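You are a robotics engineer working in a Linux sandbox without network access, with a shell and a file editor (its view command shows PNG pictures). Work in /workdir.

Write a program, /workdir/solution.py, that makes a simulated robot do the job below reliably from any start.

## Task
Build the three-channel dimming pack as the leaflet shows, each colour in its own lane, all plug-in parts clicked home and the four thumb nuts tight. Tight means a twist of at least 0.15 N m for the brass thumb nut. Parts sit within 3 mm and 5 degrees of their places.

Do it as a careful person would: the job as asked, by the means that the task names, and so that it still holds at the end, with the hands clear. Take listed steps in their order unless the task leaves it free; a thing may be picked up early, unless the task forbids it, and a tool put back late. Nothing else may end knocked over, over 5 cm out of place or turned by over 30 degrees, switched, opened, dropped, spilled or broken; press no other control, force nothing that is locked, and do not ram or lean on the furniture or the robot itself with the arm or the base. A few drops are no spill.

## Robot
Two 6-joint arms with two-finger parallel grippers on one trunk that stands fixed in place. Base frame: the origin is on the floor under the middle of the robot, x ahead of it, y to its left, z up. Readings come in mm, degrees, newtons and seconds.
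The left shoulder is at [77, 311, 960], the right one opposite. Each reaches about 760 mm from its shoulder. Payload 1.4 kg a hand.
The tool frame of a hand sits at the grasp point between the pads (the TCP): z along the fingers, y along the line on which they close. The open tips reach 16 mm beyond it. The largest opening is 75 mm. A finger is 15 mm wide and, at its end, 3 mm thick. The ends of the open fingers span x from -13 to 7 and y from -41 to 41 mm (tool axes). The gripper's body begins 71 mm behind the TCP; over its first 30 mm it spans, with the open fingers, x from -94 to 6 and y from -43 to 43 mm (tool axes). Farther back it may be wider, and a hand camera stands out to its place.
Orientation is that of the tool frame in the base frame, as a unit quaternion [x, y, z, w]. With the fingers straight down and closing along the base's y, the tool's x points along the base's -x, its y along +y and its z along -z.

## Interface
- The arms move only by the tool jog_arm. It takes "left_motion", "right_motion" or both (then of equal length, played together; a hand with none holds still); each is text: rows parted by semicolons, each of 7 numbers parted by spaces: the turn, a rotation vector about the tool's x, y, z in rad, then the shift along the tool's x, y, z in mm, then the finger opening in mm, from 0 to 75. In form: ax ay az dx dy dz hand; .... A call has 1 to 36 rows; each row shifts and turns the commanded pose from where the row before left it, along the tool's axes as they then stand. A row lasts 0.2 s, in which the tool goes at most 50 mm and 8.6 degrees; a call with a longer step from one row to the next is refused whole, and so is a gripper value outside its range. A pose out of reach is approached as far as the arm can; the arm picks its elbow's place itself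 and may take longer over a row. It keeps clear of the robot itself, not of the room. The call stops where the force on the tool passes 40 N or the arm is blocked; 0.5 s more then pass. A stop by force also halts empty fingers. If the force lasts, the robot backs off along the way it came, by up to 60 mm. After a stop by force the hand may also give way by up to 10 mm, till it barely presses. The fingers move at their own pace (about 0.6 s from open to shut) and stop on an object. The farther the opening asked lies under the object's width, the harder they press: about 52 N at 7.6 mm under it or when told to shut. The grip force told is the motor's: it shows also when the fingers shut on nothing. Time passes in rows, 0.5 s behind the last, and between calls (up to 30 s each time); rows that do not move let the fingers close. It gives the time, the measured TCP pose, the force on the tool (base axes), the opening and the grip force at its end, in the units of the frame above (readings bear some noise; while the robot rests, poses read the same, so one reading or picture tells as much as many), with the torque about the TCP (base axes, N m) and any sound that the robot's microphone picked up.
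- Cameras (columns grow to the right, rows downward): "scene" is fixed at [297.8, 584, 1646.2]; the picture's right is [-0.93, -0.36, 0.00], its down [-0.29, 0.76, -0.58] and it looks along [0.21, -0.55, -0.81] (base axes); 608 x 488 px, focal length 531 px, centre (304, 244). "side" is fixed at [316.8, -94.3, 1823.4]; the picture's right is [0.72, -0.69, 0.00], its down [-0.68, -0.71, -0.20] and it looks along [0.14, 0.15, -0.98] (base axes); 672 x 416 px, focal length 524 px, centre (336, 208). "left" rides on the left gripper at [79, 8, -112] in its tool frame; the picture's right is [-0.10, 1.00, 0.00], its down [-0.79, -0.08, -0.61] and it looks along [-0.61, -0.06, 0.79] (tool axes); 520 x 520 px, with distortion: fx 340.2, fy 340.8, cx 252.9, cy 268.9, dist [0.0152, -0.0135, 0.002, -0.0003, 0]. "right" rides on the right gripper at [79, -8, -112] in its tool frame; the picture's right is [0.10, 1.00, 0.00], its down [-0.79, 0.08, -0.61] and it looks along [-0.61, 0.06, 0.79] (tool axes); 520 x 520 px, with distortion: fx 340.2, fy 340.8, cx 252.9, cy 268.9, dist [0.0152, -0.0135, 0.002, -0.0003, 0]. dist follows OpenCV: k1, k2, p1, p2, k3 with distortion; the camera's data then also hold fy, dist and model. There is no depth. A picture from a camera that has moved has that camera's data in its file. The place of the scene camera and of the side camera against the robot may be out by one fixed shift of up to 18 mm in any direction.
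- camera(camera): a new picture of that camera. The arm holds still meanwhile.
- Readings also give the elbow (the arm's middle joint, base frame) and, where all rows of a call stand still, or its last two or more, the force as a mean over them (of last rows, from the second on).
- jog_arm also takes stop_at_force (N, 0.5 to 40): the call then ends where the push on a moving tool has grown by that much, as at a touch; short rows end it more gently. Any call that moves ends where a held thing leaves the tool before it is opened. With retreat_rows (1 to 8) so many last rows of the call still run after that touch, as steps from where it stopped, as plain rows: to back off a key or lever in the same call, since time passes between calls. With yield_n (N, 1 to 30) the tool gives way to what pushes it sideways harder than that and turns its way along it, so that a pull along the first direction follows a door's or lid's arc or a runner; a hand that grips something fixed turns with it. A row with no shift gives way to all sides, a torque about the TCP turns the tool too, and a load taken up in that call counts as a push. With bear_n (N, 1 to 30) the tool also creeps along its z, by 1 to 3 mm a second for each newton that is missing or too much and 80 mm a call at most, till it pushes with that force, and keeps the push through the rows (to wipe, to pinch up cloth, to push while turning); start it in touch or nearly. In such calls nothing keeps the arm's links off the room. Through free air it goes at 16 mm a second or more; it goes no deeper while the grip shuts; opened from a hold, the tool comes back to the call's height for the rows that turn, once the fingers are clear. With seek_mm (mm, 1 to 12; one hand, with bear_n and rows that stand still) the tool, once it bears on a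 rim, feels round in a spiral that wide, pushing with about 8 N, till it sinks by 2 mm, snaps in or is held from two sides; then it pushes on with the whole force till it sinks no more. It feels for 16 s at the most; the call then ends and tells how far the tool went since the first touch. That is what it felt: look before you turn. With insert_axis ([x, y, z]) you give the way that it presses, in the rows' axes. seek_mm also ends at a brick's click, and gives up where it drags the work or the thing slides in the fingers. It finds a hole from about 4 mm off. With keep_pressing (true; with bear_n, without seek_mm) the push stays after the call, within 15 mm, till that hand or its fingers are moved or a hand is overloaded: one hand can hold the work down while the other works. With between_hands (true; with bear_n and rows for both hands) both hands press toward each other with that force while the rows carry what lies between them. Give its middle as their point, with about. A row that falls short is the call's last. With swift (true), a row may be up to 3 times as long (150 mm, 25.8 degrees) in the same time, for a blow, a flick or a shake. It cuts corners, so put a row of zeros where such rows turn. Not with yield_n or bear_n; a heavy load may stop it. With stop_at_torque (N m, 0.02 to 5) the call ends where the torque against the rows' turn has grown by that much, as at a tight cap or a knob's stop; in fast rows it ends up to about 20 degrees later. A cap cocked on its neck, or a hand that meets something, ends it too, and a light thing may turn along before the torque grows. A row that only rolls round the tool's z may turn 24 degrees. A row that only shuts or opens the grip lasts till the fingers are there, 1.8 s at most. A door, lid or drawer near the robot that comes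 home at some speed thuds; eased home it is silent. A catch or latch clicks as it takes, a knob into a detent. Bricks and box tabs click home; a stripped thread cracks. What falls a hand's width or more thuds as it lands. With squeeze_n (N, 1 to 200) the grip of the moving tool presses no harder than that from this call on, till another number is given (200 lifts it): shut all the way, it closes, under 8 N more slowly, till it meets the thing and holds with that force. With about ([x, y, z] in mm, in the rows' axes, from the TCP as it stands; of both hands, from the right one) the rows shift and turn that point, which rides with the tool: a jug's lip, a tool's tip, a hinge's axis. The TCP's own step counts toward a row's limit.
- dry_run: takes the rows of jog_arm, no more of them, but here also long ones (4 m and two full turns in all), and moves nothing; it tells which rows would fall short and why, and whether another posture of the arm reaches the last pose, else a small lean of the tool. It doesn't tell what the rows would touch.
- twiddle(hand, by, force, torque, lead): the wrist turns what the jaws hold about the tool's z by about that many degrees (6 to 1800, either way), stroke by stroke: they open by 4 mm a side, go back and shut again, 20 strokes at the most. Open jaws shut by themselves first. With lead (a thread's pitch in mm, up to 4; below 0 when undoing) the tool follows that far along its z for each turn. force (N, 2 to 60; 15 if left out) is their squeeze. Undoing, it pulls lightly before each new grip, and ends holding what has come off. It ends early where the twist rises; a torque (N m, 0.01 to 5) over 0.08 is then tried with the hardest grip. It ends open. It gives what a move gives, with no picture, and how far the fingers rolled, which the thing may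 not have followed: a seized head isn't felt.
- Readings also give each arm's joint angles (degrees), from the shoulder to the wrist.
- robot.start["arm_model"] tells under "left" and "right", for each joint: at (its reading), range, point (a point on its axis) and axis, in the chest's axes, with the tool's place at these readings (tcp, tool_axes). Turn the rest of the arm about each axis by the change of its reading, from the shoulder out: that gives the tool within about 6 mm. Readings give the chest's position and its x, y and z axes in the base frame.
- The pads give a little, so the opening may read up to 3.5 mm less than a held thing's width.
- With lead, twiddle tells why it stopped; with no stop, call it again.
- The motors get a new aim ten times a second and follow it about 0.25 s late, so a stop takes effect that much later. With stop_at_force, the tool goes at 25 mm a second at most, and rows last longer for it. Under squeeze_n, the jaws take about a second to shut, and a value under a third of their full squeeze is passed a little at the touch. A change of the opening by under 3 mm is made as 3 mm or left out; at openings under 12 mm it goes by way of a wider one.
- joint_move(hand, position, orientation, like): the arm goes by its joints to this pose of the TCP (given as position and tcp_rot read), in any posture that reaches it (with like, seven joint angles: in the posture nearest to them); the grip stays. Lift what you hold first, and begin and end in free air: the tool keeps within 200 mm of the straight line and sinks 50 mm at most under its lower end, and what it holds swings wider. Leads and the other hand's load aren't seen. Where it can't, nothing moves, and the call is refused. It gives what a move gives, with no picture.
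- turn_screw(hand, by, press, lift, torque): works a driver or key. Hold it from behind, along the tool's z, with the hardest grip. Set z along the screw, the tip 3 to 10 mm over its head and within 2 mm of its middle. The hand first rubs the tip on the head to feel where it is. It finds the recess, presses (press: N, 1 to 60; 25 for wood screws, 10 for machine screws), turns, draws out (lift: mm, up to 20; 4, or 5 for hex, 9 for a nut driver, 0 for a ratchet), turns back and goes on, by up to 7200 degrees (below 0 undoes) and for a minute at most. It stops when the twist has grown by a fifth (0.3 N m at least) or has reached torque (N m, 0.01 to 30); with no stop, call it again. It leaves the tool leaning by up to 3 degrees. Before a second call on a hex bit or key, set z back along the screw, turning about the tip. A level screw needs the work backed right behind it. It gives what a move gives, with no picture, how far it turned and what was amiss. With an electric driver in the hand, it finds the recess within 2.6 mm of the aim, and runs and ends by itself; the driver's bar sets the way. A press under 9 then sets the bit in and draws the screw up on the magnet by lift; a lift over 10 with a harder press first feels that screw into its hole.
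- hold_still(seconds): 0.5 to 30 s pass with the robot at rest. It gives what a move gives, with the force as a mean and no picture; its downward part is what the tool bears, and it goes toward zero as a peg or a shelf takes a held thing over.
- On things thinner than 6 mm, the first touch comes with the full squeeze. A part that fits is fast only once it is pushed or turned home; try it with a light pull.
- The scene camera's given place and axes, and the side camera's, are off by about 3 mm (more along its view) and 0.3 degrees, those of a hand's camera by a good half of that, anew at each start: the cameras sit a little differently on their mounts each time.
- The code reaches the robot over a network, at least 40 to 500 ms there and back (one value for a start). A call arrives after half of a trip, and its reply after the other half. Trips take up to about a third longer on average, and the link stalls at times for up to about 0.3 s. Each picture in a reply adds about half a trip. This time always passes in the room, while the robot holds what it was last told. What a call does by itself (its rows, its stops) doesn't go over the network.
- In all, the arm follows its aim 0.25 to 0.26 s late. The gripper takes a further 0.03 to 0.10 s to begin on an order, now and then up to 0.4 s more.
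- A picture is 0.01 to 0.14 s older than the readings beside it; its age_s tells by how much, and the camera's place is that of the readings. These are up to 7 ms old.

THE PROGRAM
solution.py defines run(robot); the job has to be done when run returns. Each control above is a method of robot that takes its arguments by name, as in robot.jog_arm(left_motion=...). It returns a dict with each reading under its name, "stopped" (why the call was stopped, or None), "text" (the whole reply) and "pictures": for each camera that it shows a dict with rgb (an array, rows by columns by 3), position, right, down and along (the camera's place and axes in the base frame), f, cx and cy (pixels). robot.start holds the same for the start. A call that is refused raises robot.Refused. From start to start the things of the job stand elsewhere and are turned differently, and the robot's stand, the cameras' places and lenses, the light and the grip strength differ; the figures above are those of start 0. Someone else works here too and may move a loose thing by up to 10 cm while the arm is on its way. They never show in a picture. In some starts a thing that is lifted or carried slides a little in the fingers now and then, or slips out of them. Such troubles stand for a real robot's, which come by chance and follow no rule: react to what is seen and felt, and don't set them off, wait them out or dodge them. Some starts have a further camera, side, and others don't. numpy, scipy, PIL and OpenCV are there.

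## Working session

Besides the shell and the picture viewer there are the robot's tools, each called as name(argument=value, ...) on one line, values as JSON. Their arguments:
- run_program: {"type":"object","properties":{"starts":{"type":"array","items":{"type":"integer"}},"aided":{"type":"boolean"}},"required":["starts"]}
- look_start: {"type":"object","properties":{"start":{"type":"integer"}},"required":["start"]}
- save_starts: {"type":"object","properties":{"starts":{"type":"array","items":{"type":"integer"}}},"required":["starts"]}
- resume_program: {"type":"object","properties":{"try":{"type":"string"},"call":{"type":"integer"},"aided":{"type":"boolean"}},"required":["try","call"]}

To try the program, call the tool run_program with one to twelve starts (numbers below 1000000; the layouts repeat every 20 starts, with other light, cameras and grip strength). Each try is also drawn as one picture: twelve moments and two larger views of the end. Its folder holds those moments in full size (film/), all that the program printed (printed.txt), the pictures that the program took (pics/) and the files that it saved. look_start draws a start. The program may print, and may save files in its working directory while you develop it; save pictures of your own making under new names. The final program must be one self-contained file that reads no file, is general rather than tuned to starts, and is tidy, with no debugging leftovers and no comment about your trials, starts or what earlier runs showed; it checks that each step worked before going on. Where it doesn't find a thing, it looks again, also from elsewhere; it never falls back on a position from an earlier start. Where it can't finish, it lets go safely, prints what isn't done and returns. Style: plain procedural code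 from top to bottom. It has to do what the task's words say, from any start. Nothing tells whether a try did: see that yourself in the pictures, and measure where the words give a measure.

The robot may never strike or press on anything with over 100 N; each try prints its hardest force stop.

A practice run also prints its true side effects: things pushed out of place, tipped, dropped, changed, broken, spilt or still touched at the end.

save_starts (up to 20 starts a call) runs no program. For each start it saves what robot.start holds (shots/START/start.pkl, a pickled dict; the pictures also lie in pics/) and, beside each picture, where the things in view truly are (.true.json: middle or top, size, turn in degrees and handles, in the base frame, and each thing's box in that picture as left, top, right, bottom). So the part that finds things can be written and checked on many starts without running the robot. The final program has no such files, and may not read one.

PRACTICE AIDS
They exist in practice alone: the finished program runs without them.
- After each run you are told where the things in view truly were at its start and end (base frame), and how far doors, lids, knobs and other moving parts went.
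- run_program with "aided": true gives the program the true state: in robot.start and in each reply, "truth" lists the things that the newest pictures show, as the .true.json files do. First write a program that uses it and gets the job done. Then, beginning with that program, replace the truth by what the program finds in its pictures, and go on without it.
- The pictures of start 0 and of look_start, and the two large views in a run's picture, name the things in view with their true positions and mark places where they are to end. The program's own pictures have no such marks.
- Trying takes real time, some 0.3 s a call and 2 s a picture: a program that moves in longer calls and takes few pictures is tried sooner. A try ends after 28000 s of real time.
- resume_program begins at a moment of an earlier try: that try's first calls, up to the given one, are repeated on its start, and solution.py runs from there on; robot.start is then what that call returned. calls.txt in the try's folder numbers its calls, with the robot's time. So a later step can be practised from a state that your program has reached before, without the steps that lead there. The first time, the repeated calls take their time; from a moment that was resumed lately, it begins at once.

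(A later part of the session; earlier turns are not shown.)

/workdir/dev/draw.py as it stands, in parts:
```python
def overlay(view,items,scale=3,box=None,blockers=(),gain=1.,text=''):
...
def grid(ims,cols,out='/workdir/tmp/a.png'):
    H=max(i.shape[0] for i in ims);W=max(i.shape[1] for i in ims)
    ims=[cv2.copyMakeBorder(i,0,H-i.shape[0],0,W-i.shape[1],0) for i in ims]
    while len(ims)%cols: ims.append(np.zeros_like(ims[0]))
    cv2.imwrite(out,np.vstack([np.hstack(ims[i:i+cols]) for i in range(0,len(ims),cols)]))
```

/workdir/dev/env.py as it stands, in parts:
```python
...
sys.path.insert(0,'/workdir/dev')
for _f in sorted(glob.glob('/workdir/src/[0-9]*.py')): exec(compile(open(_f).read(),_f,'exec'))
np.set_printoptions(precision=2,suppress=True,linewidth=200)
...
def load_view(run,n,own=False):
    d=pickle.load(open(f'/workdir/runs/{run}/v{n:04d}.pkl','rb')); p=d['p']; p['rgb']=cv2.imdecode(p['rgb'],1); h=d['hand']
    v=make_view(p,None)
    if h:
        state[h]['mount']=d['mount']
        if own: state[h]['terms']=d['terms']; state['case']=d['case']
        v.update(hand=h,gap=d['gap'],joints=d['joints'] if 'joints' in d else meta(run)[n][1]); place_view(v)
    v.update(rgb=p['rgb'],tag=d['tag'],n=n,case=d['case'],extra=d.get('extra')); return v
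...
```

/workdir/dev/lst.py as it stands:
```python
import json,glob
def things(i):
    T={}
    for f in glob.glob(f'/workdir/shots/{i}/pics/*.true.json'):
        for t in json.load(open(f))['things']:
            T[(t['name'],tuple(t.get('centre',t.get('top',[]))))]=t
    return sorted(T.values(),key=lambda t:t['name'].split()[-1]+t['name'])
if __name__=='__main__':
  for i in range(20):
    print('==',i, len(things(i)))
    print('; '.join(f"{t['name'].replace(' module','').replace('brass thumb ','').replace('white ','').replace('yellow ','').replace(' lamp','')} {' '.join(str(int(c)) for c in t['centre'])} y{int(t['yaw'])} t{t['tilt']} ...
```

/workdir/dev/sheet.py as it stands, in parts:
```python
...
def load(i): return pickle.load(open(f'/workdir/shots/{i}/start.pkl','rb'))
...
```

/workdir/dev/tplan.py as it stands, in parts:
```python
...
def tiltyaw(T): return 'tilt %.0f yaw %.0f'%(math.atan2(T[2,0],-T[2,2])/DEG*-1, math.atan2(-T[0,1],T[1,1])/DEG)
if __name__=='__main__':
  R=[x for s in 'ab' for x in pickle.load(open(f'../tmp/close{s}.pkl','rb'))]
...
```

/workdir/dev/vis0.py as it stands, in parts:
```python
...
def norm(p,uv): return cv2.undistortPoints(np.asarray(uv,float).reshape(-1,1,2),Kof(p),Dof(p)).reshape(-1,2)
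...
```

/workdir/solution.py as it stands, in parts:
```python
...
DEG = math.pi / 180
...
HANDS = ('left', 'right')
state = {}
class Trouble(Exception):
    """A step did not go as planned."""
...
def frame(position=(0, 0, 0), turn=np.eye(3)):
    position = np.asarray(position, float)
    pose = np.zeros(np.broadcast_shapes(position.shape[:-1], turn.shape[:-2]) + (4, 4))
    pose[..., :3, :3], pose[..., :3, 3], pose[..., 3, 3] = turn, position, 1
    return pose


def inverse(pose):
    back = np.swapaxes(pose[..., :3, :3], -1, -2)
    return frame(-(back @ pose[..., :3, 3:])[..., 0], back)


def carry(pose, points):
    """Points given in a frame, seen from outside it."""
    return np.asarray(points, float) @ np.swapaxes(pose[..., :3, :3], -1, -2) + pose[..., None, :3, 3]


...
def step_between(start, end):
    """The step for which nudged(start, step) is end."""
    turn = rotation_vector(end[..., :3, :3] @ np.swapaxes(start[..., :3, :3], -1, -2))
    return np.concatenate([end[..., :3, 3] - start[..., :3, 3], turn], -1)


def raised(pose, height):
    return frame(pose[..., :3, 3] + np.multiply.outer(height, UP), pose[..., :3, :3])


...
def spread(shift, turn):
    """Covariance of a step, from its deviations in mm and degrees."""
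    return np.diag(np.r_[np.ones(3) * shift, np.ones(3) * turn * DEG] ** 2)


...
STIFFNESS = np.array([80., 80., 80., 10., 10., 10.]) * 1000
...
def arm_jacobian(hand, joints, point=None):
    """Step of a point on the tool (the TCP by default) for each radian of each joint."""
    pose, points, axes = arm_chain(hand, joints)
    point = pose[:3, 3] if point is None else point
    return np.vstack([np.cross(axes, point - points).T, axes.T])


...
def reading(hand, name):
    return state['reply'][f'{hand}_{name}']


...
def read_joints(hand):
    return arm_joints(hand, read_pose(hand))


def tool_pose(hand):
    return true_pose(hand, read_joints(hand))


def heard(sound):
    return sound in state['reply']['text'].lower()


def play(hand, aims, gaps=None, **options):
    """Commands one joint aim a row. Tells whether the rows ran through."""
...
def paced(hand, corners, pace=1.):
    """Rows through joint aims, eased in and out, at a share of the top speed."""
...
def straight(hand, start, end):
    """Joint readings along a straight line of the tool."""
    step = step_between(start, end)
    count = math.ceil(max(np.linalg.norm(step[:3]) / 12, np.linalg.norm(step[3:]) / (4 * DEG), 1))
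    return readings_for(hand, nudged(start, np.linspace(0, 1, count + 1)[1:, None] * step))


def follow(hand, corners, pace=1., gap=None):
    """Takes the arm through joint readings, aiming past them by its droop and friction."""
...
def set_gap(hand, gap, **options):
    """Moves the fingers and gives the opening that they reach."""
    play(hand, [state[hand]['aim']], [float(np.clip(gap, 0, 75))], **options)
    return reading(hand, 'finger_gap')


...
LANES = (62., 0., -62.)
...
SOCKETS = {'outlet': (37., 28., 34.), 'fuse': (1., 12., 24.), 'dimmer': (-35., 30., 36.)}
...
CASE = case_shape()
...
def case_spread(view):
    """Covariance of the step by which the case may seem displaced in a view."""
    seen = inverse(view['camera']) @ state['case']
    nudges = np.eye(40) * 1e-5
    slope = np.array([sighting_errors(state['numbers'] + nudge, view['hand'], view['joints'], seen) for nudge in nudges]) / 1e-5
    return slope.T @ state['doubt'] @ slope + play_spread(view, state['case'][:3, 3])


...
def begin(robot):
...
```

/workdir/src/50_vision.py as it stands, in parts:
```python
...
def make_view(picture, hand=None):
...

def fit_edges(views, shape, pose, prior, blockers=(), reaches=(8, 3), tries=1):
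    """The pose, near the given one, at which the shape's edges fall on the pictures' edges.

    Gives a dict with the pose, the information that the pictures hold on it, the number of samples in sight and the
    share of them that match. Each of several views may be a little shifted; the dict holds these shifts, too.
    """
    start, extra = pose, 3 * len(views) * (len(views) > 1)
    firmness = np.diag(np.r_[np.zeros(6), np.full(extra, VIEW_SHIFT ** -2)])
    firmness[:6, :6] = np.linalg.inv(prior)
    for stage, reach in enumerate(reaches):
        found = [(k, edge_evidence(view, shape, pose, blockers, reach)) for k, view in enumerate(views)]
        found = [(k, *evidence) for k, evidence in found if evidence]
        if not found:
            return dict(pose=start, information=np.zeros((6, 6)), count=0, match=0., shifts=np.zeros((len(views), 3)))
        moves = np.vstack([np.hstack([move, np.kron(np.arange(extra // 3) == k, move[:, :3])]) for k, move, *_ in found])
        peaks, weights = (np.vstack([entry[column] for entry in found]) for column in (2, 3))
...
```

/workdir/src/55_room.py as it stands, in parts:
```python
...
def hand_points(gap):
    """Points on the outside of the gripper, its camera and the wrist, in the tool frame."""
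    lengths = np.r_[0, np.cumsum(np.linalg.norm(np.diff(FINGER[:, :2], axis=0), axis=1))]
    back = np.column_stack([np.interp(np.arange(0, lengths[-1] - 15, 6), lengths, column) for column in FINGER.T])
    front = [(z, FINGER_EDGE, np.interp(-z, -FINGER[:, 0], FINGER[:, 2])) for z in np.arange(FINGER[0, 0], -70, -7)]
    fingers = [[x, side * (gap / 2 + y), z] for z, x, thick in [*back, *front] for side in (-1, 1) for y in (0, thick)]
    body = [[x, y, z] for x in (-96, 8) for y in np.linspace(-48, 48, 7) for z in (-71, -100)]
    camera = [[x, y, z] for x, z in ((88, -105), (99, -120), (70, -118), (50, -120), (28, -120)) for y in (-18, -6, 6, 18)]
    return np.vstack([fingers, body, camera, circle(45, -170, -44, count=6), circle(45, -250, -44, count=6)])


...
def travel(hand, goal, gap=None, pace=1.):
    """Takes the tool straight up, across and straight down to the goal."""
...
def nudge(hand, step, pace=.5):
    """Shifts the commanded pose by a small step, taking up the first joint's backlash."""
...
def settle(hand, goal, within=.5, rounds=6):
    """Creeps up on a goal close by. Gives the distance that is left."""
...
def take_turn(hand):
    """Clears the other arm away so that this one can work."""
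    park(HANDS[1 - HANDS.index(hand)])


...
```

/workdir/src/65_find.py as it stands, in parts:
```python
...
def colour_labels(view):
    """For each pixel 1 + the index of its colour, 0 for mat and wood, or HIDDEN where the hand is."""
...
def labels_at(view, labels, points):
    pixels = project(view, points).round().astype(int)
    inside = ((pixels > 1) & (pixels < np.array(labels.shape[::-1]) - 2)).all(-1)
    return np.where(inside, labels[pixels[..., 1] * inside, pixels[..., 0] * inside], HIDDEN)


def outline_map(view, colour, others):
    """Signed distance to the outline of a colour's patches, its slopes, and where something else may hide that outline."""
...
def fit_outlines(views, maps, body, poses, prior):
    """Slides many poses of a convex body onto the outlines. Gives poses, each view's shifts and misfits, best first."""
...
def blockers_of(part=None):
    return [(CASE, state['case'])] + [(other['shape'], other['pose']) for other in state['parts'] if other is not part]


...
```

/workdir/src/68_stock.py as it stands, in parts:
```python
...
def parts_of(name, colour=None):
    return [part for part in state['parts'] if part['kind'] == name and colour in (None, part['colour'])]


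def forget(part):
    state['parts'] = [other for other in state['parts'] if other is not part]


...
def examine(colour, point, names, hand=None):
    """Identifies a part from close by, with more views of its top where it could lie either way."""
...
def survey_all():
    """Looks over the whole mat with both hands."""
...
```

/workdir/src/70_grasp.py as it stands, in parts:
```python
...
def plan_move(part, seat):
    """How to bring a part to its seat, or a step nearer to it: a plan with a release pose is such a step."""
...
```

```bash
cd /workdir; cat > dev/hooks.py <<'EOF'
import pickle, os, sys, time, traceback
np.set_printoptions(precision=2,suppress=True,linewidth=220)
U6=np.array([1,1,1,DEG,DEG,DEG])
START=int(os.getcwd().split('start')[-1].split('_')[0]) if 'start' in os.getcwd() else 0
DBG=dict(n=0,tag='',calls=0)
class Counting:
    def __init__(s,robot): s.r=robot; s.start=robot.start; s.Refused=robot.Refused
    def __getattr__(s,name):
        f=getattr(s.r,name)
        def g(*a,**k):
            DBG['calls']+=1; r=f(*a,**k)
            if name!='camera':
                t=r['text']; snd=[l for l in t.split('\n') if any(w in l.lower() for w in ('sound','heard','click','thud','crack','microphone'))]
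                if snd or r['stopped']: log('  !!',name,r['stopped'],snd)
            return r
        return g
def look(camera):
    p=state['robot'].camera(camera=camera)['pictures'][camera]; v=make_view(p,camera if camera in HANDS else None); DBG['n']+=1; v['n']=DBG['n']
    q=dict(p); q['rgb']=cv2.imencode('.png',p['rgb'])[1]
    slim=lambda x:x and {k:w for k,w in x.items() if k!='shape'}
    extra=dict(parts=[slim(x) for x in state['parts']],held=slim(state[camera].get('held')),grey=state[camera].get('grey'),doubt=state.get('doubt'),numbers=state['numbers']) if v['hand'] else None
    pickle.dump(dict(p=q,hand=v['hand'],gap=v.get('gap'),joints=v.get('joints'),tag=DBG['tag'],extra=extra,terms=state[camera]['terms'] if v['hand'] else None,mount=state[camera]['mount'] if v['hand'] else None,case=state.get('case'),clock=state['reply']['clock']),open(f"v{DBG['n']:04d}.pkl",'wb'))
    return v
def shape_of(part): return PLATE if part['kind']=='plate' else KINDS[part['kind']]['shape']
def checkpoint(name=''):
    S={k:v for k,v in state.items() if k!='robot' and not isinstance(k,tuple)}; S['reply']={k:v for k,v in state['reply'].items() if k!='pictures'}
    pickle.dump((S,dict(DBG)),open(f"ck{DBG['calls']}.pkl",'wb')); log('CK',DBG['calls'],name)
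def resume(robot):
    """True if the try is a resumed one; the state is then loaded."""
    if robot.start.get('clock',1)==0: return False
    run,call=open('/workdir/tmp/resume.txt').read().split()
    S,D=pickle.load(open(f'/workdir/runs/{run}/ck{call}.pkl','rb')); state.clear(); state.update(S); DBG.update(D); state['robot']=robot
    for p in state['parts']+[state[h]['held'] for h in HANDS if state[h].get('held')]: p['shape']=shape_of(p)
    return True
_log=open('log.txt','a',buffering=1)
def log(*a): print(f"[{state['reply'].get('clock',0):.0f} c{DBG['calls']} v{DBG['n']}]",*a,file=_log)
def tiltyaw(T): return 't%.0f y%.0f'%(math.asin(np.clip(T[2,0],-1,1))/DEG*-1, math.atan2(-T[0,1],T[1,1])/DEG)
def brief(p): return f"{p['colour']} {p['kind']} {carry(inverse(state['case']),[p['pose'][:3,3]])[0].round(1)} tilt {math.acos(np.clip(p['pose'][2,2],-1,1))/DEG:.0f}"+''.join(f' {k} {p[k]:.2f}' for k in ('score','lead','marks') if k in p)
EOF
cat > dev/build.py <<'EOF'
"""build.py [extra files]: with extra files, lines starting with '#D ' become live debugging code; without, they are dropped."""
import glob,sys,re
def source(): return ''.join(open(f).read() for f in sorted(glob.glob('/workdir/src/[0-9]*.py')))
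if __name__=='__main__':
    s=source()
    s=re.sub(r'(?m)^(\s*?)#D ',r'\1',s) if sys.argv[1:] else re.sub(r'(?m)^ *#D .*\n','',s)
    for f in sys.argv[1:]: s+='\n\n'+open(f).read()
    open('/workdir/solution.py','w').write(s.rstrip('\n')+'\n'); print(s.count('\n'),'lines')
EOF
python3 - <<'EOF'
import re
def sub(f,a,b):
    s=open(f).read(); assert s.count(a)==1,(f,a,s.count(a)); open(f,'w').write(s.replace(a,b))
sub('src/50_vision.py',"def fit_edges(views, shape, pose, prior, blockers=(), reaches=(8, 3), tries=1):","def fit_edges(views, shape, pose, prior, blockers=(), reaches=(8, 3), tries=1, guess=None):")
sub('src/50_vision.py',"    start, extra = pose, 3 * len(views) * (len(views) > 1)\n","    start, pose, extra = pose, pose if guess is None else guess, 3 * len(views) * (len(views) > 1)\n")
sub('src/55_room.py',"""    body = [[x, y, z] for x in (-96, 8) for y in np.linspace(-48, 48, 7) for z in (-71, -100)]
    camera = [[x, y, z] for x, z in ((88, -105), (99, -120), (70, -118), (50, -120), (28, -120)) for y in (-18, -6, 6, 18)]""",
"""    body = [[x, y, z] for x in (-98, 10) for y in np.linspace(-48, 48, 7) for z in (-68, -100)]
    camera = [[x, y, z] for x, z in ((90, -100), (104, -118), (70, -114), (50, -116), (28, -116)) for y in (-20, -7, 7, 20)]""")
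EOF
cat > src/75_handle.py <<'EOF'
# ---------------------------------------------------------------------------------------------------- handling parts

def turned_spread(turn, covariance):
    """A covariance given in a frame's axes, in outer axes."""
    both = np.kron(np.eye(2), turn)
    return both @ covariance @ both.T


def refit(view, part, pose, prior):
    """The pose at which one view shows a part, or None if it does not show there."""
    others = [(shape, place) for shape, place in blockers_of(part)
              if np.linalg.norm(place[:3, 3] - pose[:3, 3]) < np.abs(shape['corners']).max() + 80]
    in_front = [(shape['solids'], place) for shape, place in others] if 'grip' not in part else []
    outlines = outline_map(view, part['colour'], in_front)
    guesses, _, misfits = fit_outlines([view], [outlines], KINDS[part['kind']]['body'], pose[None], prior)
    fits = [fit_edges([view], part['shape'], pose, prior, others, (4, 2.5), 1, guess) for guess in (pose, guesses[0])]
    fit = max(fits, key=lambda fit: fit['match'])
    inside = carry(fit['pose'], .6 * KINDS[part['kind']]['body'])
    labels = labels_at(view, colour_labels(view), inside)
    coloured = (labels == 1 + COLOURS.index(part['colour'])).sum() / max((labels != HIDDEN).sum(), 1)
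    #D log('    refit',part['kind'],'misfit %.2f match %.2f %.2f n %d col %.2f'%(misfits[0],fits[0]['match'],fits[1]['match'],fit['count'],coloured),step_between(pose,fit['pose'])/U6)
    return fit['pose'] if fit['match'] > .4 and coloured > .4 else None


def check_grip(view):
    """Measures how the held part sits in the fingers."""
    part = state[view['hand']]['held']
    prior = turned_spread(view['tool'][:3, :3], spread((2, 1, 2), (1, 5, 1)))
    pose = refit(view, part, view['tool'] @ part['grip'], prior)
    if pose is None:
        raise Trouble(f'the {part["kind"]} has slipped')
    part['grip'] = inverse(view['tool']) @ pose


def creep(hand, goal, within=.6, pace=.3):
    """Goes straight to a goal close by, and settles there."""
    if np.linalg.norm(tool_pose(hand)[:3, 3] - goal[:3, 3]) > 4:
        follow(hand, straight(hand, tool_pose(hand), goal), pace)
    left = settle(hand, goal, within, 4)
    #D log('    creep',step_between(tool_pose(hand),goal)/U6)
    return left


def pick(part, plan):
    """Takes a part up from where it lies."""
    hand, hold = plan['hand'], plan['turned'] @ plan['grasp']
    take_turn(hand)
    travel(hand, raised(part['pose'] @ hold, APPROACH), plan['width'] + OPENING)
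    lean = .5 if part['resting'] else 2
    pose = refit(look(hand), part, part['pose'], spread((3, 3, 1.5), (lean, lean, 3)))
    if pose is None:
        raise Trouble(f'the {part["kind"]} is no longer there')
    part['pose'] = pose
    creep(hand, raised(pose @ hold, APPROACH), 1.5)
    creep(hand, pose @ hold, .8)
    gap = set_gap(hand, 0)
    #D log('    shut',gap,'for',plan['width'],reading(hand,'grasp_force'))
    if not -4.5 < gap - plan['width'] < 2.5:
        raise Trouble(f'the fingers missed the {part["kind"]}')
    forget(part)
    part['grip'] = inverse(plan['grasp'])
    state[hand]['held'] = part
    follow(hand, straight(hand, tool_pose(hand), raised(pose @ hold, APPROACH)), .3)
    check_grip(look(hand))


def let_go(hand, pose, opening):
    """Opens the fingers, notes where the part stays, and draws the hand up."""
    part = state[hand].pop('held')
    del part['grip']
    part['pose'] = pose
    set_gap(hand, reading(hand, 'finger_gap') + opening)
    follow(hand, straight(hand, tool_pose(hand), raised(tool_pose(hand), APPROACH)), .3)
    state['parts'].append(part)


def set_down(plan):
    """Puts the held part on the mat, to be taken again in another way."""
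    hand = plan['hand']
    part = state[hand]['held']
    travel(hand, raised(plan['release'] @ inverse(part['grip']), 14))
    check_grip(look(hand))
    creep(hand, raised(plan['release'] @ inverse(part['grip']), -1.2), 1.5)
    part.update(examined=False, staged=True, resting=True)
    let_go(hand, plan['rest'], OPENING + 3)


def deflection(hand, force, point, torque=(0, 0, 0)):
    """How far past their place the joints must be aimed to exert a force at a point, and a torque in N mm."""
    return arm_jacobian(hand, read_joints(hand), point).T @ np.r_[force, torque] / STIFFNESS * 1.07


def seeming_case(view):
    """The shift by which a view shows the case displaced, with all that is fitted to it."""
    held = state[view['hand']].get('held')
    blockers = blockers_of()[1:] + ([(held['shape'], view['tool'] @ held['grip'])] if held else [])
    fit = fit_edges([view], CASE, state['case'], 2 * case_spread(view) + spread(1, .2), blockers, (10, 5, 3), 20)
    #D log('    case match %.2f n %d'%(fit['match'],fit['count']),step_between(state['case'],fit['pose'])/U6)
    if fit['count'] < 60 or fit['match'] < .5:
        raise Trouble('the case could not be made out')
    return fit['pose'] @ inverse(state['case'])


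def line_up(hand, seat, height):
    """Brings the held part over its seat, by views that show both. Gives the seat as these views place it."""
    part = state[hand]['held']
    travel(hand, raised(seat, height + 3) @ inverse(part['grip']))
    for _ in range(5):
        view = look(hand)
        check_grip(view)
        seen = seeming_case(view) @ seat
        error = step_between(view['tool'] @ part['grip'], raised(seen, height))
        #D log('    line_up',error/U6)
        if np.linalg.norm(error[:2]) < .45 and np.linalg.norm(error[3:]) < DEG:
            break
        creep(hand, raised(seen, height) @ inverse(part['grip']), .3)
    return seen
EOF
cat > dev/x3.py <<'EOF'
def seat_of(name,y): return state['case']@frame([SOCKETS[name][0],y,KINDS[name]['size'][2]/2])
def insert_test(plan):
    hand=plan['hand']; part=state[hand]['held']
    seen=line_up(hand,plan['seat'],10); checkpoint('hover')
    def rep(t): log('   ',t,step_between(seen,tool_pose(hand)@part['grip'])/U6,'F',reading(hand,'wrist_force'),'gap',reading(hand,'finger_gap'))
    for h in (7.5,5,3,1,-1):
        e=step_between(tool_pose(hand)@part['grip'],raised(seen,h)); e[2]=max(e[2],-2.5); nudge(hand,np.r_[e[:3],0,0,0]); rep(f'down {h}')
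    base=state[hand]['aim'].copy(); look(hand)
    for F in (5,10,15,20,25,30,35):
        ok=play(hand,paced(hand,[state[hand]['aim'],base+deflection(hand,[0,0,-F],seen[:3,3])],.5)); rep(f'push {F}')
        if heard('click') or not ok: log(state['reply']['text']); break
    look(hand)
    play(hand,paced(hand,[state[hand]['aim'],base],.5)); rep('relaxed')
    v=look(hand); check_grip(v); log('   final',step_between(seeming_case(v)@plan['seat'],v['tool']@part['grip'])/U6)
    part['done']=True
    let_go(hand,plan['seat'],7)
def run(robot):
    robot=Counting(robot)
    if not resume(robot):
        DBG['tag']='cal'; begin(robot); checkpoint('calibrated'); log(state['numbers'][42:])
        DBG['tag']='survey'; survey_all()
        for p in state['parts']: log(brief(p))
        checkpoint('surveyed')
    DBG['tag']='work'
    for name in ('outlet',):
        for y,c in list(zip(LANES,LANE_COLOURS))[::-1]:
            seat=seat_of(name,y)
            if any(p.get('done') and np.linalg.norm(p['pose'][:3,3]-seat[:3,3])<5 for p in state['parts']): continue
            for step in range(4):
                part=[p for p in parts_of(name,c if name=='dimmer' else None) if not p.get('done')][-1]
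                if not part.get('examined'):
                    forget(part); new=examine(part['colour'],part['pose'][:3,3],[name]); part.update(new); state['parts'].append(part); log('examined',brief(part))
                plan=plan_move(part,seat); log('plan',plan['hand'],plan['width'],'%.1f'%plan['score'],tiltyaw(part['pose']@plan['turned']@plan['grasp']),'->',tiltyaw(plan.get('seat',plan.get('release'))@plan['grasp']),'seat' in plan)
                pick(part,plan)
                if 'seat' in plan: insert_test(plan); checkpoint('inserted'); break
                set_down(plan); checkpoint('staged')
EOF
python3 dev/build.py dev/hooks.py dev/x3.py
```

```text
1470 lines
```

run_program(starts=[0])

```text
start 0: the program crashed; ended at 172 s after 130 calls; force stops 0; side effects: none; picture: runs/013_start0/film.png
truly, at the start (base frame, mm): black face plate middle [626.0, -253.0, 778.0], turned -90.0 degrees; white outlet module middle [659.0, 323.0, 767.0], turned -90.0 degrees; white outlet module middle [659.0, 253.0, 767.0], turned -90.0 degrees; white outlet module middle [659.0, 183.0, 767.0], turned -90.0 degrees; yellow fuse middle [438.0, 337.0, 757.0], turned -103.0 degrees; yellow fuse middle [575.0, 227.0, 757.0], turned -4.0 degrees; yellow fuse middle [558.0, 192.0, 757.0], turned -33.0 degrees; red dimmer module middle [524.0, 253.0, 774.0], turned -90.0 degrees; green dimmer module middle [477.0, 67.0, 766.0], turned -111.0 degrees; blue dimmer module middle [577.0, 336.0, 766.0], turned 30.0 degrees; brass thumb nut middle [465.0, 394.0, 752.0], turned 0.0 degrees; brass thumb nut middle [396.0, 158.0, 757.0], turned 123.0 degrees; brass thumb nut middle [484.0, 193.0, 757.0], turned -63.0 degrees; brass thumb nut middle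 [382.0, 202.0, 746.0], turned -27.0 degrees; red lamp lens middle [494.0, -311.0, 758.0], turned 68.0 degrees; green lamp lens middle [426.0, -346.0, 758.0], turned -166.0 degrees
truly, at the end (base frame, mm): black face plate middle [626.0, -253.0, 778.0], turned -90.0 degrees; white outlet module middle [659.0, 323.0, 767.0], turned -90.0 degrees; white outlet module middle [659.0, 253.0, 767.0], turned -90.0 degrees; white outlet module middle [485.0, 135.0, 767.0], turned -69.0 degrees; yellow fuse middle [438.0, 337.0, 757.0], turned -103.0 degrees; yellow fuse middle [575.0, 227.0, 757.0], turned -4.0 degrees; yellow fuse middle [558.0, 192.0, 757.0], turned -33.0 degrees; red dimmer module middle [524.0, 253.0, 774.0], turned -90.0 degrees; green dimmer module middle [477.0, 67.0, 766.0], turned -111.0 degrees; blue dimmer module middle [577.0, 336.0, 766.0], turned 30.0 degrees; brass thumb nut middle [465.0, 394.0, 752.0], turned 0.0 degrees; brass thumb nut middle [396.0, 158.0, 757.0], turned 123.0 degrees; brass thumb nut middle [484.0, 193.0, 757.0], turned -63.0 degrees; brass thumb nut middle [382.0, 202.0, 746.0], turned -27.0 degrees; red lamp lens middle [494.0, -311.0, 758.0], turned 68.0 degrees; green lamp lens middle [426.0, -346.0, 758.0], turned -166.0 degrees
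Traceback (most recent call last):
  File "solution.py", line 1468, in run
    pick(part,plan)
    ~~~~^^^^^^^^^^^
  File "solution.py", line 1327, in pick
    raise Trouble(f'the {part["kind"]} is no longer there')
<run_path>.Trouble: the outlet is no longer there
```

```bash
cd /workdir; cat runs/013_start0/log.txt
```

```text
[55 c50 v23] CK 50 calibrated
[55 c50 v23] [598.32   3.76  -0.01]
[114 c93 v44] black plate [  26.2 -263.2    5. ] tilt 0
[114 c93 v44] red dimmer [-76.4 244.5   1.5] tilt 0 score 0.63 lead 0.38 marks 0.69
[114 c93 v44] white outlet [ 59.1 244.8   6.4] tilt 1 score 0.62 lead 0.13 marks 0.79
[114 c93 v44] white outlet [ 59.7 315.1   6.1] tilt 1 score 0.71 lead 0.12 marks 0.79
[114 c93 v44] white outlet [ 59.  173.8   6.5] tilt 1 score 0.51 lead 0.12 marks 0.69
[114 c93 v44] blue dimmer [-27.4 337.3   3.3] tilt 90 score 0.69 lead 0.31 marks 0.86
[114 c93 v44] green dimmer [-111.3   53.1    4.5] tilt 91 score 0.67 lead 0.13 marks 0.96
[114 c93 v44] green knob [ -75.8 -194.6    5.2] tilt 5 score 0.73 lead 0.15 marks 0.00
[114 c93 v44] blue knob [ -94.  -258.5    7.3] tilt 5 score 0.66 lead 0.15 marks 0.00
[114 c93 v44] red knob [-122.7 -377.7    4.1] tilt 3 score 0.57 lead 0.15 marks 0.00
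[114 c93 v44] yellow fuse [-24.3 217.7  -5.9] tilt 90 score 0.64 lead 0.14 marks -0.05
[114 c93 v44] yellow fuse [-41.7 182.2  -5.9] tilt 89 score 0.80 lead 0.27 marks 0.87
[114 c93 v44] red lens [-105.7 -321.    -2.9] tilt 8 score 0.73 lead 0.10 marks 0.00
[114 c93 v44] yellow nut [-217.7  192.5  -15.9] tilt 0 score 0.67 lead 0.41 marks 0.97
[114 c93 v44] yellow nut [-203.6  149.    -5.8] tilt 0 score 0.60 lead 0.40 marks 0.97
[114 c93 v44] yellow nut [-114.   182.6   -6.8] tilt 4 score 0.51 lead 0.48 marks 0.98
[114 c93 v44] yellow fuse [-161.9  328.7   -4.9] tilt 89 score 0.52 lead 0.13 marks 0.00
[114 c93 v44] blue lens [-160.4 -308.1   -2.8] tilt 0 score 0.92 lead 0.14 marks 0.00
[114 c93 v44] yellow nut [-134.9  387.   -10.8] tilt 90 score 0.45 lead 0.21 marks 0.92
[114 c93 v44] green lens [-172.6 -355.8   -5.3] tilt 0 score 0.87 lead 0.16 marks 0.00
[114 c93 v44] CK 93 surveyed
[131 c99 v47] examined white outlet [ 59.3 175.3   7.7] tilt 1 score 0.80 lead 0.13 marks 0.98
[131 c99 v47] plan left 34.0 2.4 t33 y-1 -> t29 y20 False
[134 c101 v48]     refit outlet misfit 0.55 match 0.80 0.79 n 132 col 1.00 [ 0.41 -0.32 -1.66  0.2   2.33 -0.19]
[137 c104 v48]     creep [-0.75 -0.35 -0.92  0.06  0.37  0.01]
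[142 c109 v48]     creep [-0.58  0.06  0.38  0.14  0.12  0.09]
[144 c110 v48]     shut 33.1 for 34.0 52.1
[145 c112 v49]     refit outlet misfit 0.50 match 0.81 0.82 n 90 col 1.00 [-1.09 -0.12  1.67  0.08 -0.64 -0.13]
[147 c114 v50]     refit outlet misfit 0.37 match 0.78 0.61 n 81 col 0.88 [-0.9  -0.33  0.53 -0.32  1.   -0.28]
[152 c119 v50]     creep [-2.22  0.05 -1.37 -0.03  0.56 -0.18]
[155 c121 v50] CK 121 staged
[164 c127 v53] examined white outlet [-114.4  127.     7.7] tilt 0 score 0.89 lead 0.15 marks 0.98
[164 c127 v53] plan right 34.0 1.3 t40 y20 -> t40 y-0 True
[172 c130 v54]     refit outlet misfit 0.67 match 0.74 0.75 n 132 col 0.00 [ 0.6  -0.93 -0.72  0.7  -0.56  0.74]
```

```bash
cd /workdir; cat >> dev/env.py <<'EOF'
def shape_of(part): return PLATE if part['kind']=='plate' else KINDS[part['kind']]['shape']
def scene(run,n):
    """loads a view with the state of that moment"""
    if '_' not in str(run): run=os.path.basename(glob.glob(f'/workdir/runs/{int(run):03d}_*')[0])
    v=load_view(run,n,True); e=v['extra']; h=v['hand']
    state['parts']=[dict(p,shape=shape_of(p)) for p in e['parts']]; state[h]['held']=e['held'] and dict(e['held'],shape=shape_of(e['held']))
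    if e['grey'] is not None: state[h]['grey']=e['grey']
    state['doubt']=e['doubt']; state['numbers']=e['numbers']
    return v
PAL=np.array([[0,0,0],[0,0,255],[0,255,0],[255,0,0],[0,255,255],[255,255,255],[0,0,0],[0,0,0],[0,0,0],[80,80,80]],np.uint8)
EOF
cat > dev/show.py <<'EOF'
"""show.py run n[,n..] [scale] [o=overlay l=labels] [x0,y0,x1,y1] [cols]"""
from env import *
run=sys.argv[1]; ns=eval('['+sys.argv[2]+']'); sc=float(sys.argv[3]) if len(sys.argv)>3 else 1.5; mode=sys.argv[4] if len(sys.argv)>4 else ''
box=eval(sys.argv[5]) if len(sys.argv)>5 else (60,40,460,340)
ims=[]
for n in ns:
    v=scene(run,n); held=state[v['hand']]['held']
    items=[(p['shape'],p['pose']) for p in state['parts']]+([(held['shape'],v['tool']@held['grip'])] if held else [])+([(CASE,state['case'])] if 'c' in mode else [])
    ims.append(overlay(v,items if 'o' in mode else [],sc,box,text=f'{n}',gain=1.6 if 'g' in mode else 1))
    if 'l' in mode: ims.append(cv2.resize(PAL[colour_labels(v)][box[1]:box[3],box[0]:box[2]],None,fx=sc,fy=sc,interpolation=0))
if os.path.exists('/workdir/tmp/a.png'): os.remove('/workdir/tmp/a.png')
grid(ims,int(sys.argv[6]) if len(sys.argv)>6 else min(len(ims),max(1,int(1500/((box[2]-box[0])*sc)))))
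EOF
cd dev; python3 show.py 13 48,49,54 1.2 l "60,40,460,340" 2
```

```text
(no output)
```

View /workdir/tmp/a.png

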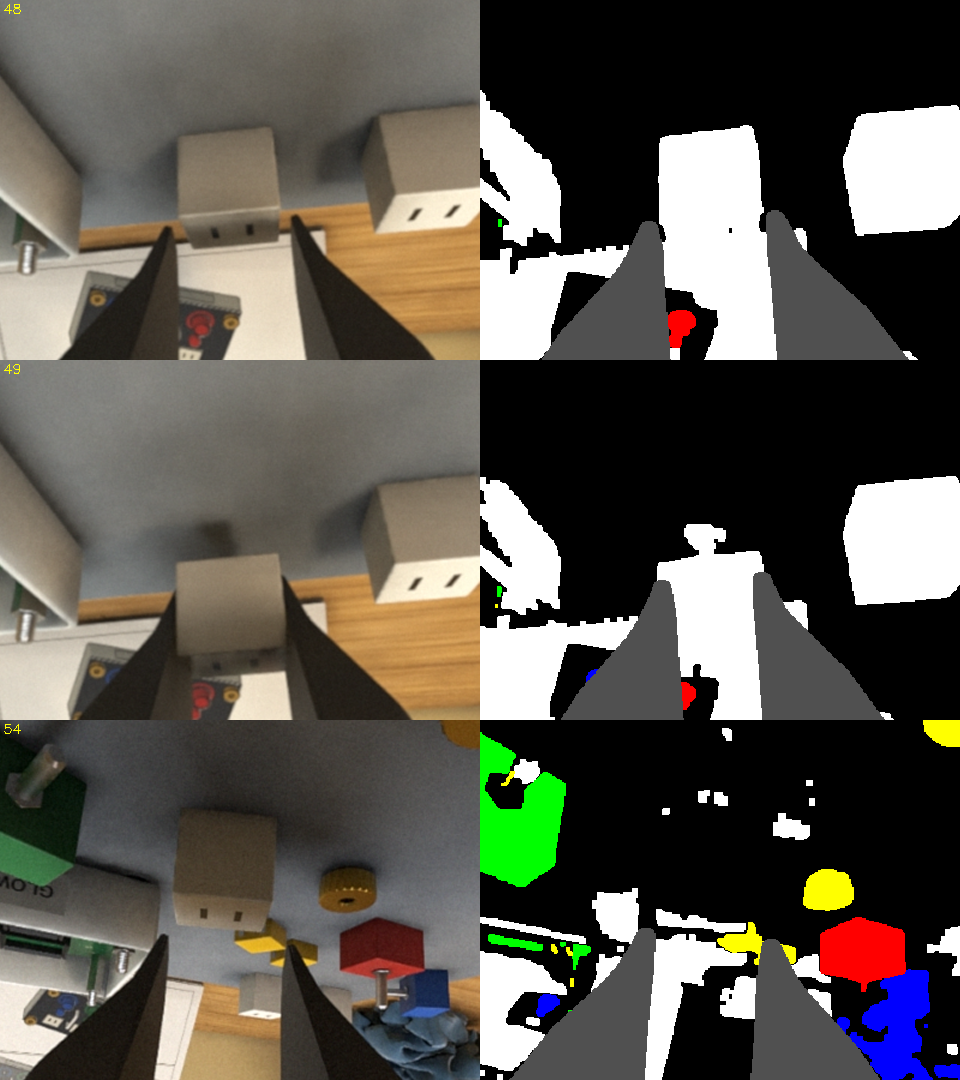

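```bash
cd /workdir; cat > dev/sub.py <<'EOF'
def sub(f,a,b):
    f=f if '/' in f else __import__('glob').glob(f'/workdir/src/{f}_*.py')[0]
    s=open(f).read(); assert s.count(a)==1,(f,a,s.count(a)); open(f,'w').write(s.replace(a,b))
EOF
python3 - <<'EOF'
import sys; sys.path.insert(0,'dev')
from sub import sub
sub('75',"    fits = [fit_edges([view], part['shape'], pose, prior, others, (4, 2.5), 1, guess) for guess in (pose, guesses[0])]\n",
"""    fits = [fit_edges([view], part['shape'], pose, prior, others, (10, 4, 2.5), 24),
            fit_edges([view], part['shape'], pose, prior, others, (4, 2.5), 1, guesses[0])]
""")
sub('75',"if fit['match'] > .4 and coloured > .4 else None","if fit['match'] > (.35 if coloured > .5 else .55) else None")
EOF
python3 dev/build.py dev/hooks.py dev/x3.py; echo "013_start0 121" > tmp/resume.txt
```

```text
1471 lines
```

resume_program(try="013_start0", call=121)

```text
start 0: the program crashed; ended at 284 s after 117 calls; force stops 0; side effects: pack outlet1 is still touched; picture: runs/014_start0/film.png
truly, at the start (base frame, mm): black face plate middle [626.0, -253.0, 778.0], turned -90.0 degrees; white outlet module middle [659.0, 323.0, 767.0], turned -90.0 degrees; white outlet module middle [659.0, 253.0, 767.0], turned -90.0 degrees; white outlet module middle [659.0, 183.0, 767.0], turned -90.0 degrees; yellow fuse middle [438.0, 337.0, 757.0], turned -103.0 degrees; yellow fuse middle [575.0, 227.0, 757.0], turned -4.0 degrees; yellow fuse middle [558.0, 192.0, 757.0], turned -33.0 degrees; red dimmer module middle [524.0, 253.0, 774.0], turned -90.0 degrees; green dimmer module middle [477.0, 67.0, 766.0], turned -111.0 degrees; blue dimmer module middle [577.0, 336.0, 766.0], turned 30.0 degrees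; brass thumb nut middle [465.0, 394.0, 752.0], turned 0.0 degrees; brass thumb nut middle [396.0, 158.0, 757.0], turned 123.0 degrees; brass thumb nut middle [484.0, 193.0, 757.0], turned -63.0 degrees; brass thumb nut middle [382.0, 202.0, 746.0], turned -27.0 degrees; red lamp lens middle [494.0, -311.0, 758.0], turned 68.0 degrees; green lamp lens middle [426.0, -346.0, 758.0], turned -166.0 degrees
truly, at the end (base frame, mm): black face plate middle [626.0, -253.0, 778.0], turned -90.0 degrees; white outlet module middle [636.0, 9.0, 781.0], turned -88.0 degrees; white outlet module middle [635.0, 67.0, 786.0], turned -91.0 degrees; white outlet module middle [634.0, -53.0, 779.0], turned -90.0 degrees; yellow fuse middle [438.0, 337.0, 757.0], turned -103.0 degrees; yellow fuse middle [575.0, 227.0, 757.0], turned -4.0 degrees; yellow fuse middle [558.0, 192.0, 757.0], turned -33.0 degrees; red dimmer module middle [524.0, 253.0, 774.0], turned -90.0 degrees; green dimmer module middle [477.0, 67.0, 766.0], turned -111.0 degrees; blue dimmer module middle [577.0, 336.0, 766.0], turned 30.0 degrees; brass thumb nut middle [465.0, 394.0, 752.0], turned 0.0 degrees; brass thumb nut middle [396.0, 158.0, 757.0], turned 123.0 degrees; brass thumb nut middle [484.0, 193.0, 757.0], turned -63.0 degrees; brass thumb nut middle [382.0, 202.0, 746.0], turned -27.0 degrees; red lamp lens middle [494.0, -311.0, 758.0], turned 68.0 degrees; green lamp lens middle [426.0, -346.0, 758.0], turned -166.0 degrees
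Traceback (most recent call last):
  File "solution.py", line 1470, in run
    if 'seat' in plan: insert_test(plan); checkpoint('inserted'); break
                       ~~~~~~~~~~~^^^^^^
  File "solution.py", line 1439, in insert_test
    seen=line_up(hand,plan['seat'],10); checkpoint('hover')
  File "solution.py", line 1387, in line_up
    seen = seeming_case(view) @ seat
           ~~~~~~~~~~~~^^^^^^
  File "solution.py", line 1376, in seeming_case
    raise Trouble('the case could not be made out')
<run_path>.Trouble: the case could not be made out
```

```bash
cd /workdir; cat runs/014_start0/log.txt | cut -c1-200
```

```text
[164 c127 v53] examined white outlet [-114.9  126.     7.6] tilt 0 score 0.93 lead 0.15 marks 0.98
[164 c127 v53] plan right 34.0 1.3 t40 y21 -> t40 y-0 True
[172 c130 v54]     refit outlet misfit 0.74 match 0.78 0.78 n 132 col 0.00 [ 2.6  -1.05 -0.11  0.44 -0.88  0.13]
[175 c133 v54]     creep [-0.52  0.7   0.58 -0.18 -0.16  0.16]
[179 c137 v54]     creep [-0.21 -0.07 -0.19 -0.02  0.13 -0.11]
[180 c138 v54]     shut 33.1 for 34.0 52.2
[181 c140 v55]     refit outlet misfit 0.62 match 0.75 0.76 n 86 col 0.00 [-3.02 -1.52  0.06 -0.68  2.35 -1.48]
[184 c142 v56]     refit outlet misfit 0.48 match 0.85 0.84 n 87 col 1.00 [-0.44  0.07  0.26  0.11 -0.52  0.32]
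[184 c142 v56]     case match 0.73 n 512 [-1.14  1.12 -1.41 -0.13  0.03  0.12]
[184 c142 v56]     line_up [-1.76  4.89 -4.56 -0.17  0.18 -0.37]
[189 c147 v56]     creep [ 0.44  1.3   0.81  0.17 -0.42  0.35]
[189 c148 v57]     refit outlet misfit 0.40 match 0.88 0.88 n 86 col 1.00 [ 0.33 -0.02 -0.02  0.01  0.08 -0.13]
[189 c148 v57]     case match 0.73 n 507 [ 0.28  0.16  0.3   0.11 -0.02  0.  ]
[189 c148 v57]     line_up [ 1.49  0.26  2.31  0.4  -0.55  0.37]
[194 c152 v57]     creep [ 1.13  0.65  1.96  0.16 -0.81 -0.33]
[194 c153 v58]     refit outlet misfit 0.40 match 0.91 0.91 n 86 col 1.00 [-0.09 -0.03  0.02 -0.08 -0.06 -0.09]
[194 c153 v58]     case match 0.71 n 512 [ 0.42 -0.19 -0.35 -0.04 -0.03 -0.01]
[194 c153 v58]     line_up [ 1.54  0.4   1.46  0.09 -0.75 -0.25]
[198 c157 v58]     creep [-0.25 -0.18 -0.81 -0.26  0.37 -0.16]
[198 c158 v59]     refit outlet misfit 0.38 match 0.87 0.86 n 86 col 1.00 [-0.15 -0.1   0.02 -0.09  0.12 -0.37]
[198 c158 v59]     case match 0.72 n 511 [ 0.7  -0.44  0.83 -0.08 -0.2  -0.11]
[198 c158 v59]     line_up [-0.06 -0.44  0.5  -0.22  0.07  0.12]
[198 c158 v59] CK 158 hover
[199 c159 v59]     down 7.5 [-0.11  0.72  8.29  0.32 -0.08 -0.09] F [3.1, 1.1, -0.4] gap 33.1
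[200 c160 v59]     down 5 [-0.59  0.11  6.39  0.4  -0.29 -0.3 ] F [7.8, 3.3, -1.7] gap 33.1
[200 c161 v59]     down 3 [-0.61 -0.04  5.8   0.34 -0.18 -0.38] F [0.7, 0.7, -0.1] gap 33.1
[202 c162 v59]     down 1 [-0.15  0.36  6.27  0.4  -0.28 -0.21] F [-3.2, -1.4, -0.2] gap 33.1
[202 c163 v59]     down -1 [ 2.31  0.89  7.18  0.59 -0.94 -0.41] F [1.4, 0.0, -0.6] gap 33.1
[204 c165 v60]     push 5 [ 1.03  0.55  4.25  0.4  -0.28 -0.21] F [6.4, 2.8, 5.8] gap 33.1
[205 c166 v60]     push 10 [ 0.04  0.05  1.99  0.22 -0.07 -0.07] F [3.9, 2.7, 11.2] gap 33.1
[205 c167 v60]   !! jog_arm stopped in row 4 (right hand): the arm was blocked; the commanded pose is now the measured one []
[207 c167 v60]     push 15 [ 6.48  0.26  8.4   0.38 -2.06 -0.49] F [-1.0, -0.6, 0.3] gap 33.1
[207 c167 v60] clock: 207.1
left_position: [263.7, 417.0, 1010.0]
left_tcp_rot: [-0.173, 0.985, 0.001, -0.006]
left_wrist_force: [0.0, -1.1, -0.4]
left_torque: [0.0, 0.0, 0.01]
left_finger_gap: 75.0
left_grasp_force: 0.1
left_joint angles: [-28.2, 2.2, 0.0, 95.7, 82.8, 90.3, -8.3]
left_elbow: [86.9, 314.0, 1224.0]
right_position: [643.5, -50.5, 806.4]
right_tcp_rot: [0.021, 0.921, 0.032, 0.386]
right_wrist_force: [-1.0, -0.6, 0.3]
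right_torque: [0.05, -0.08, 0.0]
right_finger_gap: 33.1
right_grasp_force: 52.3
right_joint angles: [25.8, 63.9, 0.0, 55.6, 17.1, 105.6, 22.1]
right_elbow: [291.0, -188.0, 1076.0]
right joints allow a turn about the tool's z of: [90.0, -140.0]
chest position: [0.1, 0.2, 960.2]
chest axes: [[1.0, 0.0, 0.0], [0.0, 1.0, 0.0], [0.0, 0.0, 1.0]]
stops so far: 1
stopped in row 4 (right hand): the arm was blocked; the commanded pose is now the measured one
[208 c169 v61]     relaxed [ 1.14  0.64  5.25  0.32 -0.28 -0.  ] F [-12.9, -6.3, 1.5] gap 33.1
[208 c170 v62]     refit outlet misfit 0.48 match 0.84 0.87 n 86 col 1.00 [-0.07 -0.06  0.02 -0.21  0.07 -0.12]
[208 c170 v62]     case match 0.71 n 502 [-0.69 -0.44 -1.58 -0.05  0.23  0.06]
[208 c170 v62]    final [ 2.16  0.48  7.98  0.07 -0.64 -0.29]
[211 c172 v62] CK 172 inserted
[224 c181 v65] examined white outlet [ 58.3 315.1   7. ] tilt 1 score 0.81 lead 0.11 marks 0.79
[224 c181 v65] plan left 34.0 1.2 t49 y-1 -> t48 y-0 True
[227 c183 v66]     refit outlet misfit 0.25 match 0.67 0.67 n 116 col 1.00 [-0.15 -1.71 -0.93  0.49  0.19  1.28]
[230 c186 v66]     creep [ 0.06 -0.75  0.31  0.05 -0.16  0.52]
[236 c191 v66]     creep [ 0.07 -0.45  0.6   0.06 -0.36 -0.35]
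[236 c192 v66]     shut 33.1 for 34.0 51.6
[238 c194 v67]     refit outlet misfit 0.30 match 0.86 0.86 n 78 col 1.00 [-0.63  0.23 -0.14  0.05  4.89  1.47]
[241 c196 v68]     refit outlet misfit 0.39 match 0.84 0.79 n 78 col 0.25 [ 0.46 -0.21 -0.13  0.15  0.28 -1.53]
[241 c196 v68]     case match 0.55 n 327 [0.89 0.84 0.42 0.09 0.12 0.29]
[241 c196 v68]     line_up [ 2.06  2.1   1.74 -0.12 -0.58  1.72]
[245 c200 v68]     creep [-1.7  -0.63 -2.77  0.08  0.28 -0.22]
[245 c201 v69]     refit outlet misfit 0.48 match 0.79 0.79 n 78 col 0.25 [-0.24 -0.44 -0.03 -0.18 -0.08 -1.23]
[245 c201 v69]     case match 0.58 n 447 [ 0.01  0.84 -0.25  0.15  0.18  0.28]
[245 c201 v69]     line_up [-2.39 -0.21 -3.48  0.32  0.42  0.99]
[249 c205 v69]     creep [ 0.09  0.25 -0.14 -0.18 -0.09 -0.29]
[249 c206 v70]     refit outlet misfit 0.41 match 0.78 0.78 n 78 col 0.25 [-0.   -0.07 -0.01 -0.11  0.04 -0.47]
[249 c206 v70]     case match 0.54 n 379 [0.2  0.38 0.19 0.18 0.26 0.15]
[249 c206 v70]     line_up [ 0.33 -0.3   0.27 -0.04 -0.05  0.06]
[249 c206 v70] CK 206 hover
[250 c207 v70]     down 7.5 [ 0.37 -0.01  8.92 -0.01  0.05  0.05] F [-2.8, 1.8, -0.3] gap 33.1
[251 c208 v70]     down 5 [ 0.01 -0.15  7.22 -0.06  0.05 -0.08] F [-4.7, 2.8, 1.2] gap 33.1
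[252 c209 v70]     down 3 [-0.09 -0.28  6.63 -0.11  0.05 -0.12] F [4.9, -3.9, 0.5] gap 33.1
[253 c210 v70]     down 1 [-0.03  0.17  4.93 -0.06  0.05 -0.11] F [-1.9, 1.5, 0.7] gap 33.1
[254 c211 v70]     down -1 [ 0.08  0.59  4.13 -0.01  0.05  0.05] F [-7.1, 4.3, 5.2] gap 33.1
[256 c213 v71]     push 5 [-0.55  1.47  2.22  0.24  0.15  0.04] F [5.7, -4.0, 6.1] gap 33.0
[256 c214 v71]   !! jog_arm stopped in row 4 (left hand): the arm was blocked; the commanded pose is now the measured one []
[257 c214 v71]     push 10 [0.79 1.62 4.5  0.55 0.16 0.2 ] F [2.2, -1.2, -0.5] gap 33.0
[257 c214 v71] clock: 257.4
left_position: [632.7, 7.8, 795.7]
left_tcp_rot: [-0.011, 0.894, 0.017, 0.447]
left_wrist_force: [2.2, -1.2, -0.5]
left_torque: [-0.09, -0.08, -0.05]
left_finger_gap: 33.0
left_grasp_force: 51.9
left_joint angles: [32.6, 66.3, 0.0, 57.3, 9.0, 117.7, 21.7]
left_elbow: [280.0, 159.0, 1066.0]
right_position: [268.8, -415.8, 1008.5]
right_tcp_rot: [0.204, 0.979, 0.005, 0.021]
right_wrist_force: [0.7, -0.1, -0.5]
right_torque: [0.0, 0.01, -0.01]
right_finger_gap: 40.0
right_grasp_force: 0.1
right_joint angles: [-28.9, 0.5, 0.0, 97.3, 80.0, 88.7, -5.4]
right_elbow: [78.9, -310.9, 1224.0]
left joints allow a turn about the tool's z of: [140.0, -90.0]
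chest position: [-0.0, 0.2, 960.2]
chest axes: [[1.0, 0.0, 0.0001], [0.0, 1.0, 0.0], [-0.0001, 0.0, 1.0]]
stops so far: 2
stopped in row 4 (left hand): the arm was blocked; the commanded pose is now the measured one
[258 c216 v72]     relaxed [0.43 1.3  4.12 0.29 0.05 0.17] F [3.5, -2.8, 0.5] gap 33.0
[258 c217 v73]     refit outlet misfit 0.61 match 0.82 0.49 n 56 col 0.25 [ 3.96 -0.53  0.98  0.31 -0.42  0.19]
[258 c217 v73]     case match 0.56 n 199 [ 4.87  1.16  0.36 -0.15 -0.39 -0.14]
[258 c217 v73]    final [-0.1   0.09  4.51  0.94  0.28  0.65]
[262 c219 v73] CK 219 inserted
[272 c227 v76] examined white outlet [ 59.  245.    7.3] tilt 1 score 0.80 lead 0.12 marks 0.88
[272 c227 v76] plan left 34.0 1.3 t41 y-1 -> t40 y-0 True
[275 c229 v77]     refit outlet misfit 0.32 match 0.82 0.82 n 132 col 1.00 [ 0.07  0.71 -1.78  0.23 -0.4   0.61]
[278 c232 v77]     creep [ 0.64 -0.1   0.41  0.08 -0.3   0.05]
[279 c233 v77]     creep [ 0.26 -0.37 -0.4   0.16 -0.08 -0.3 ]
[280 c234 v77]     shut 33.1 for 34.0 51.8
[282 c236 v78]     refit outlet misfit 0.40 match 0.69 0.68 n 83 col 1.00 [-0.92  0.12  1.17  0.74  1.16  0.47]
[284 c238 v79]     refit outlet misfit 0.47 match 0.85 0.85 n 82 col 0.38 [-1.18  0.02 -0.16 -0.31  0.98 -0.06]
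[284 c238 v79]     case match 0.47 n 421 [ 1.51  0.99 -1.93  0.35 -0.05  0.63]
```

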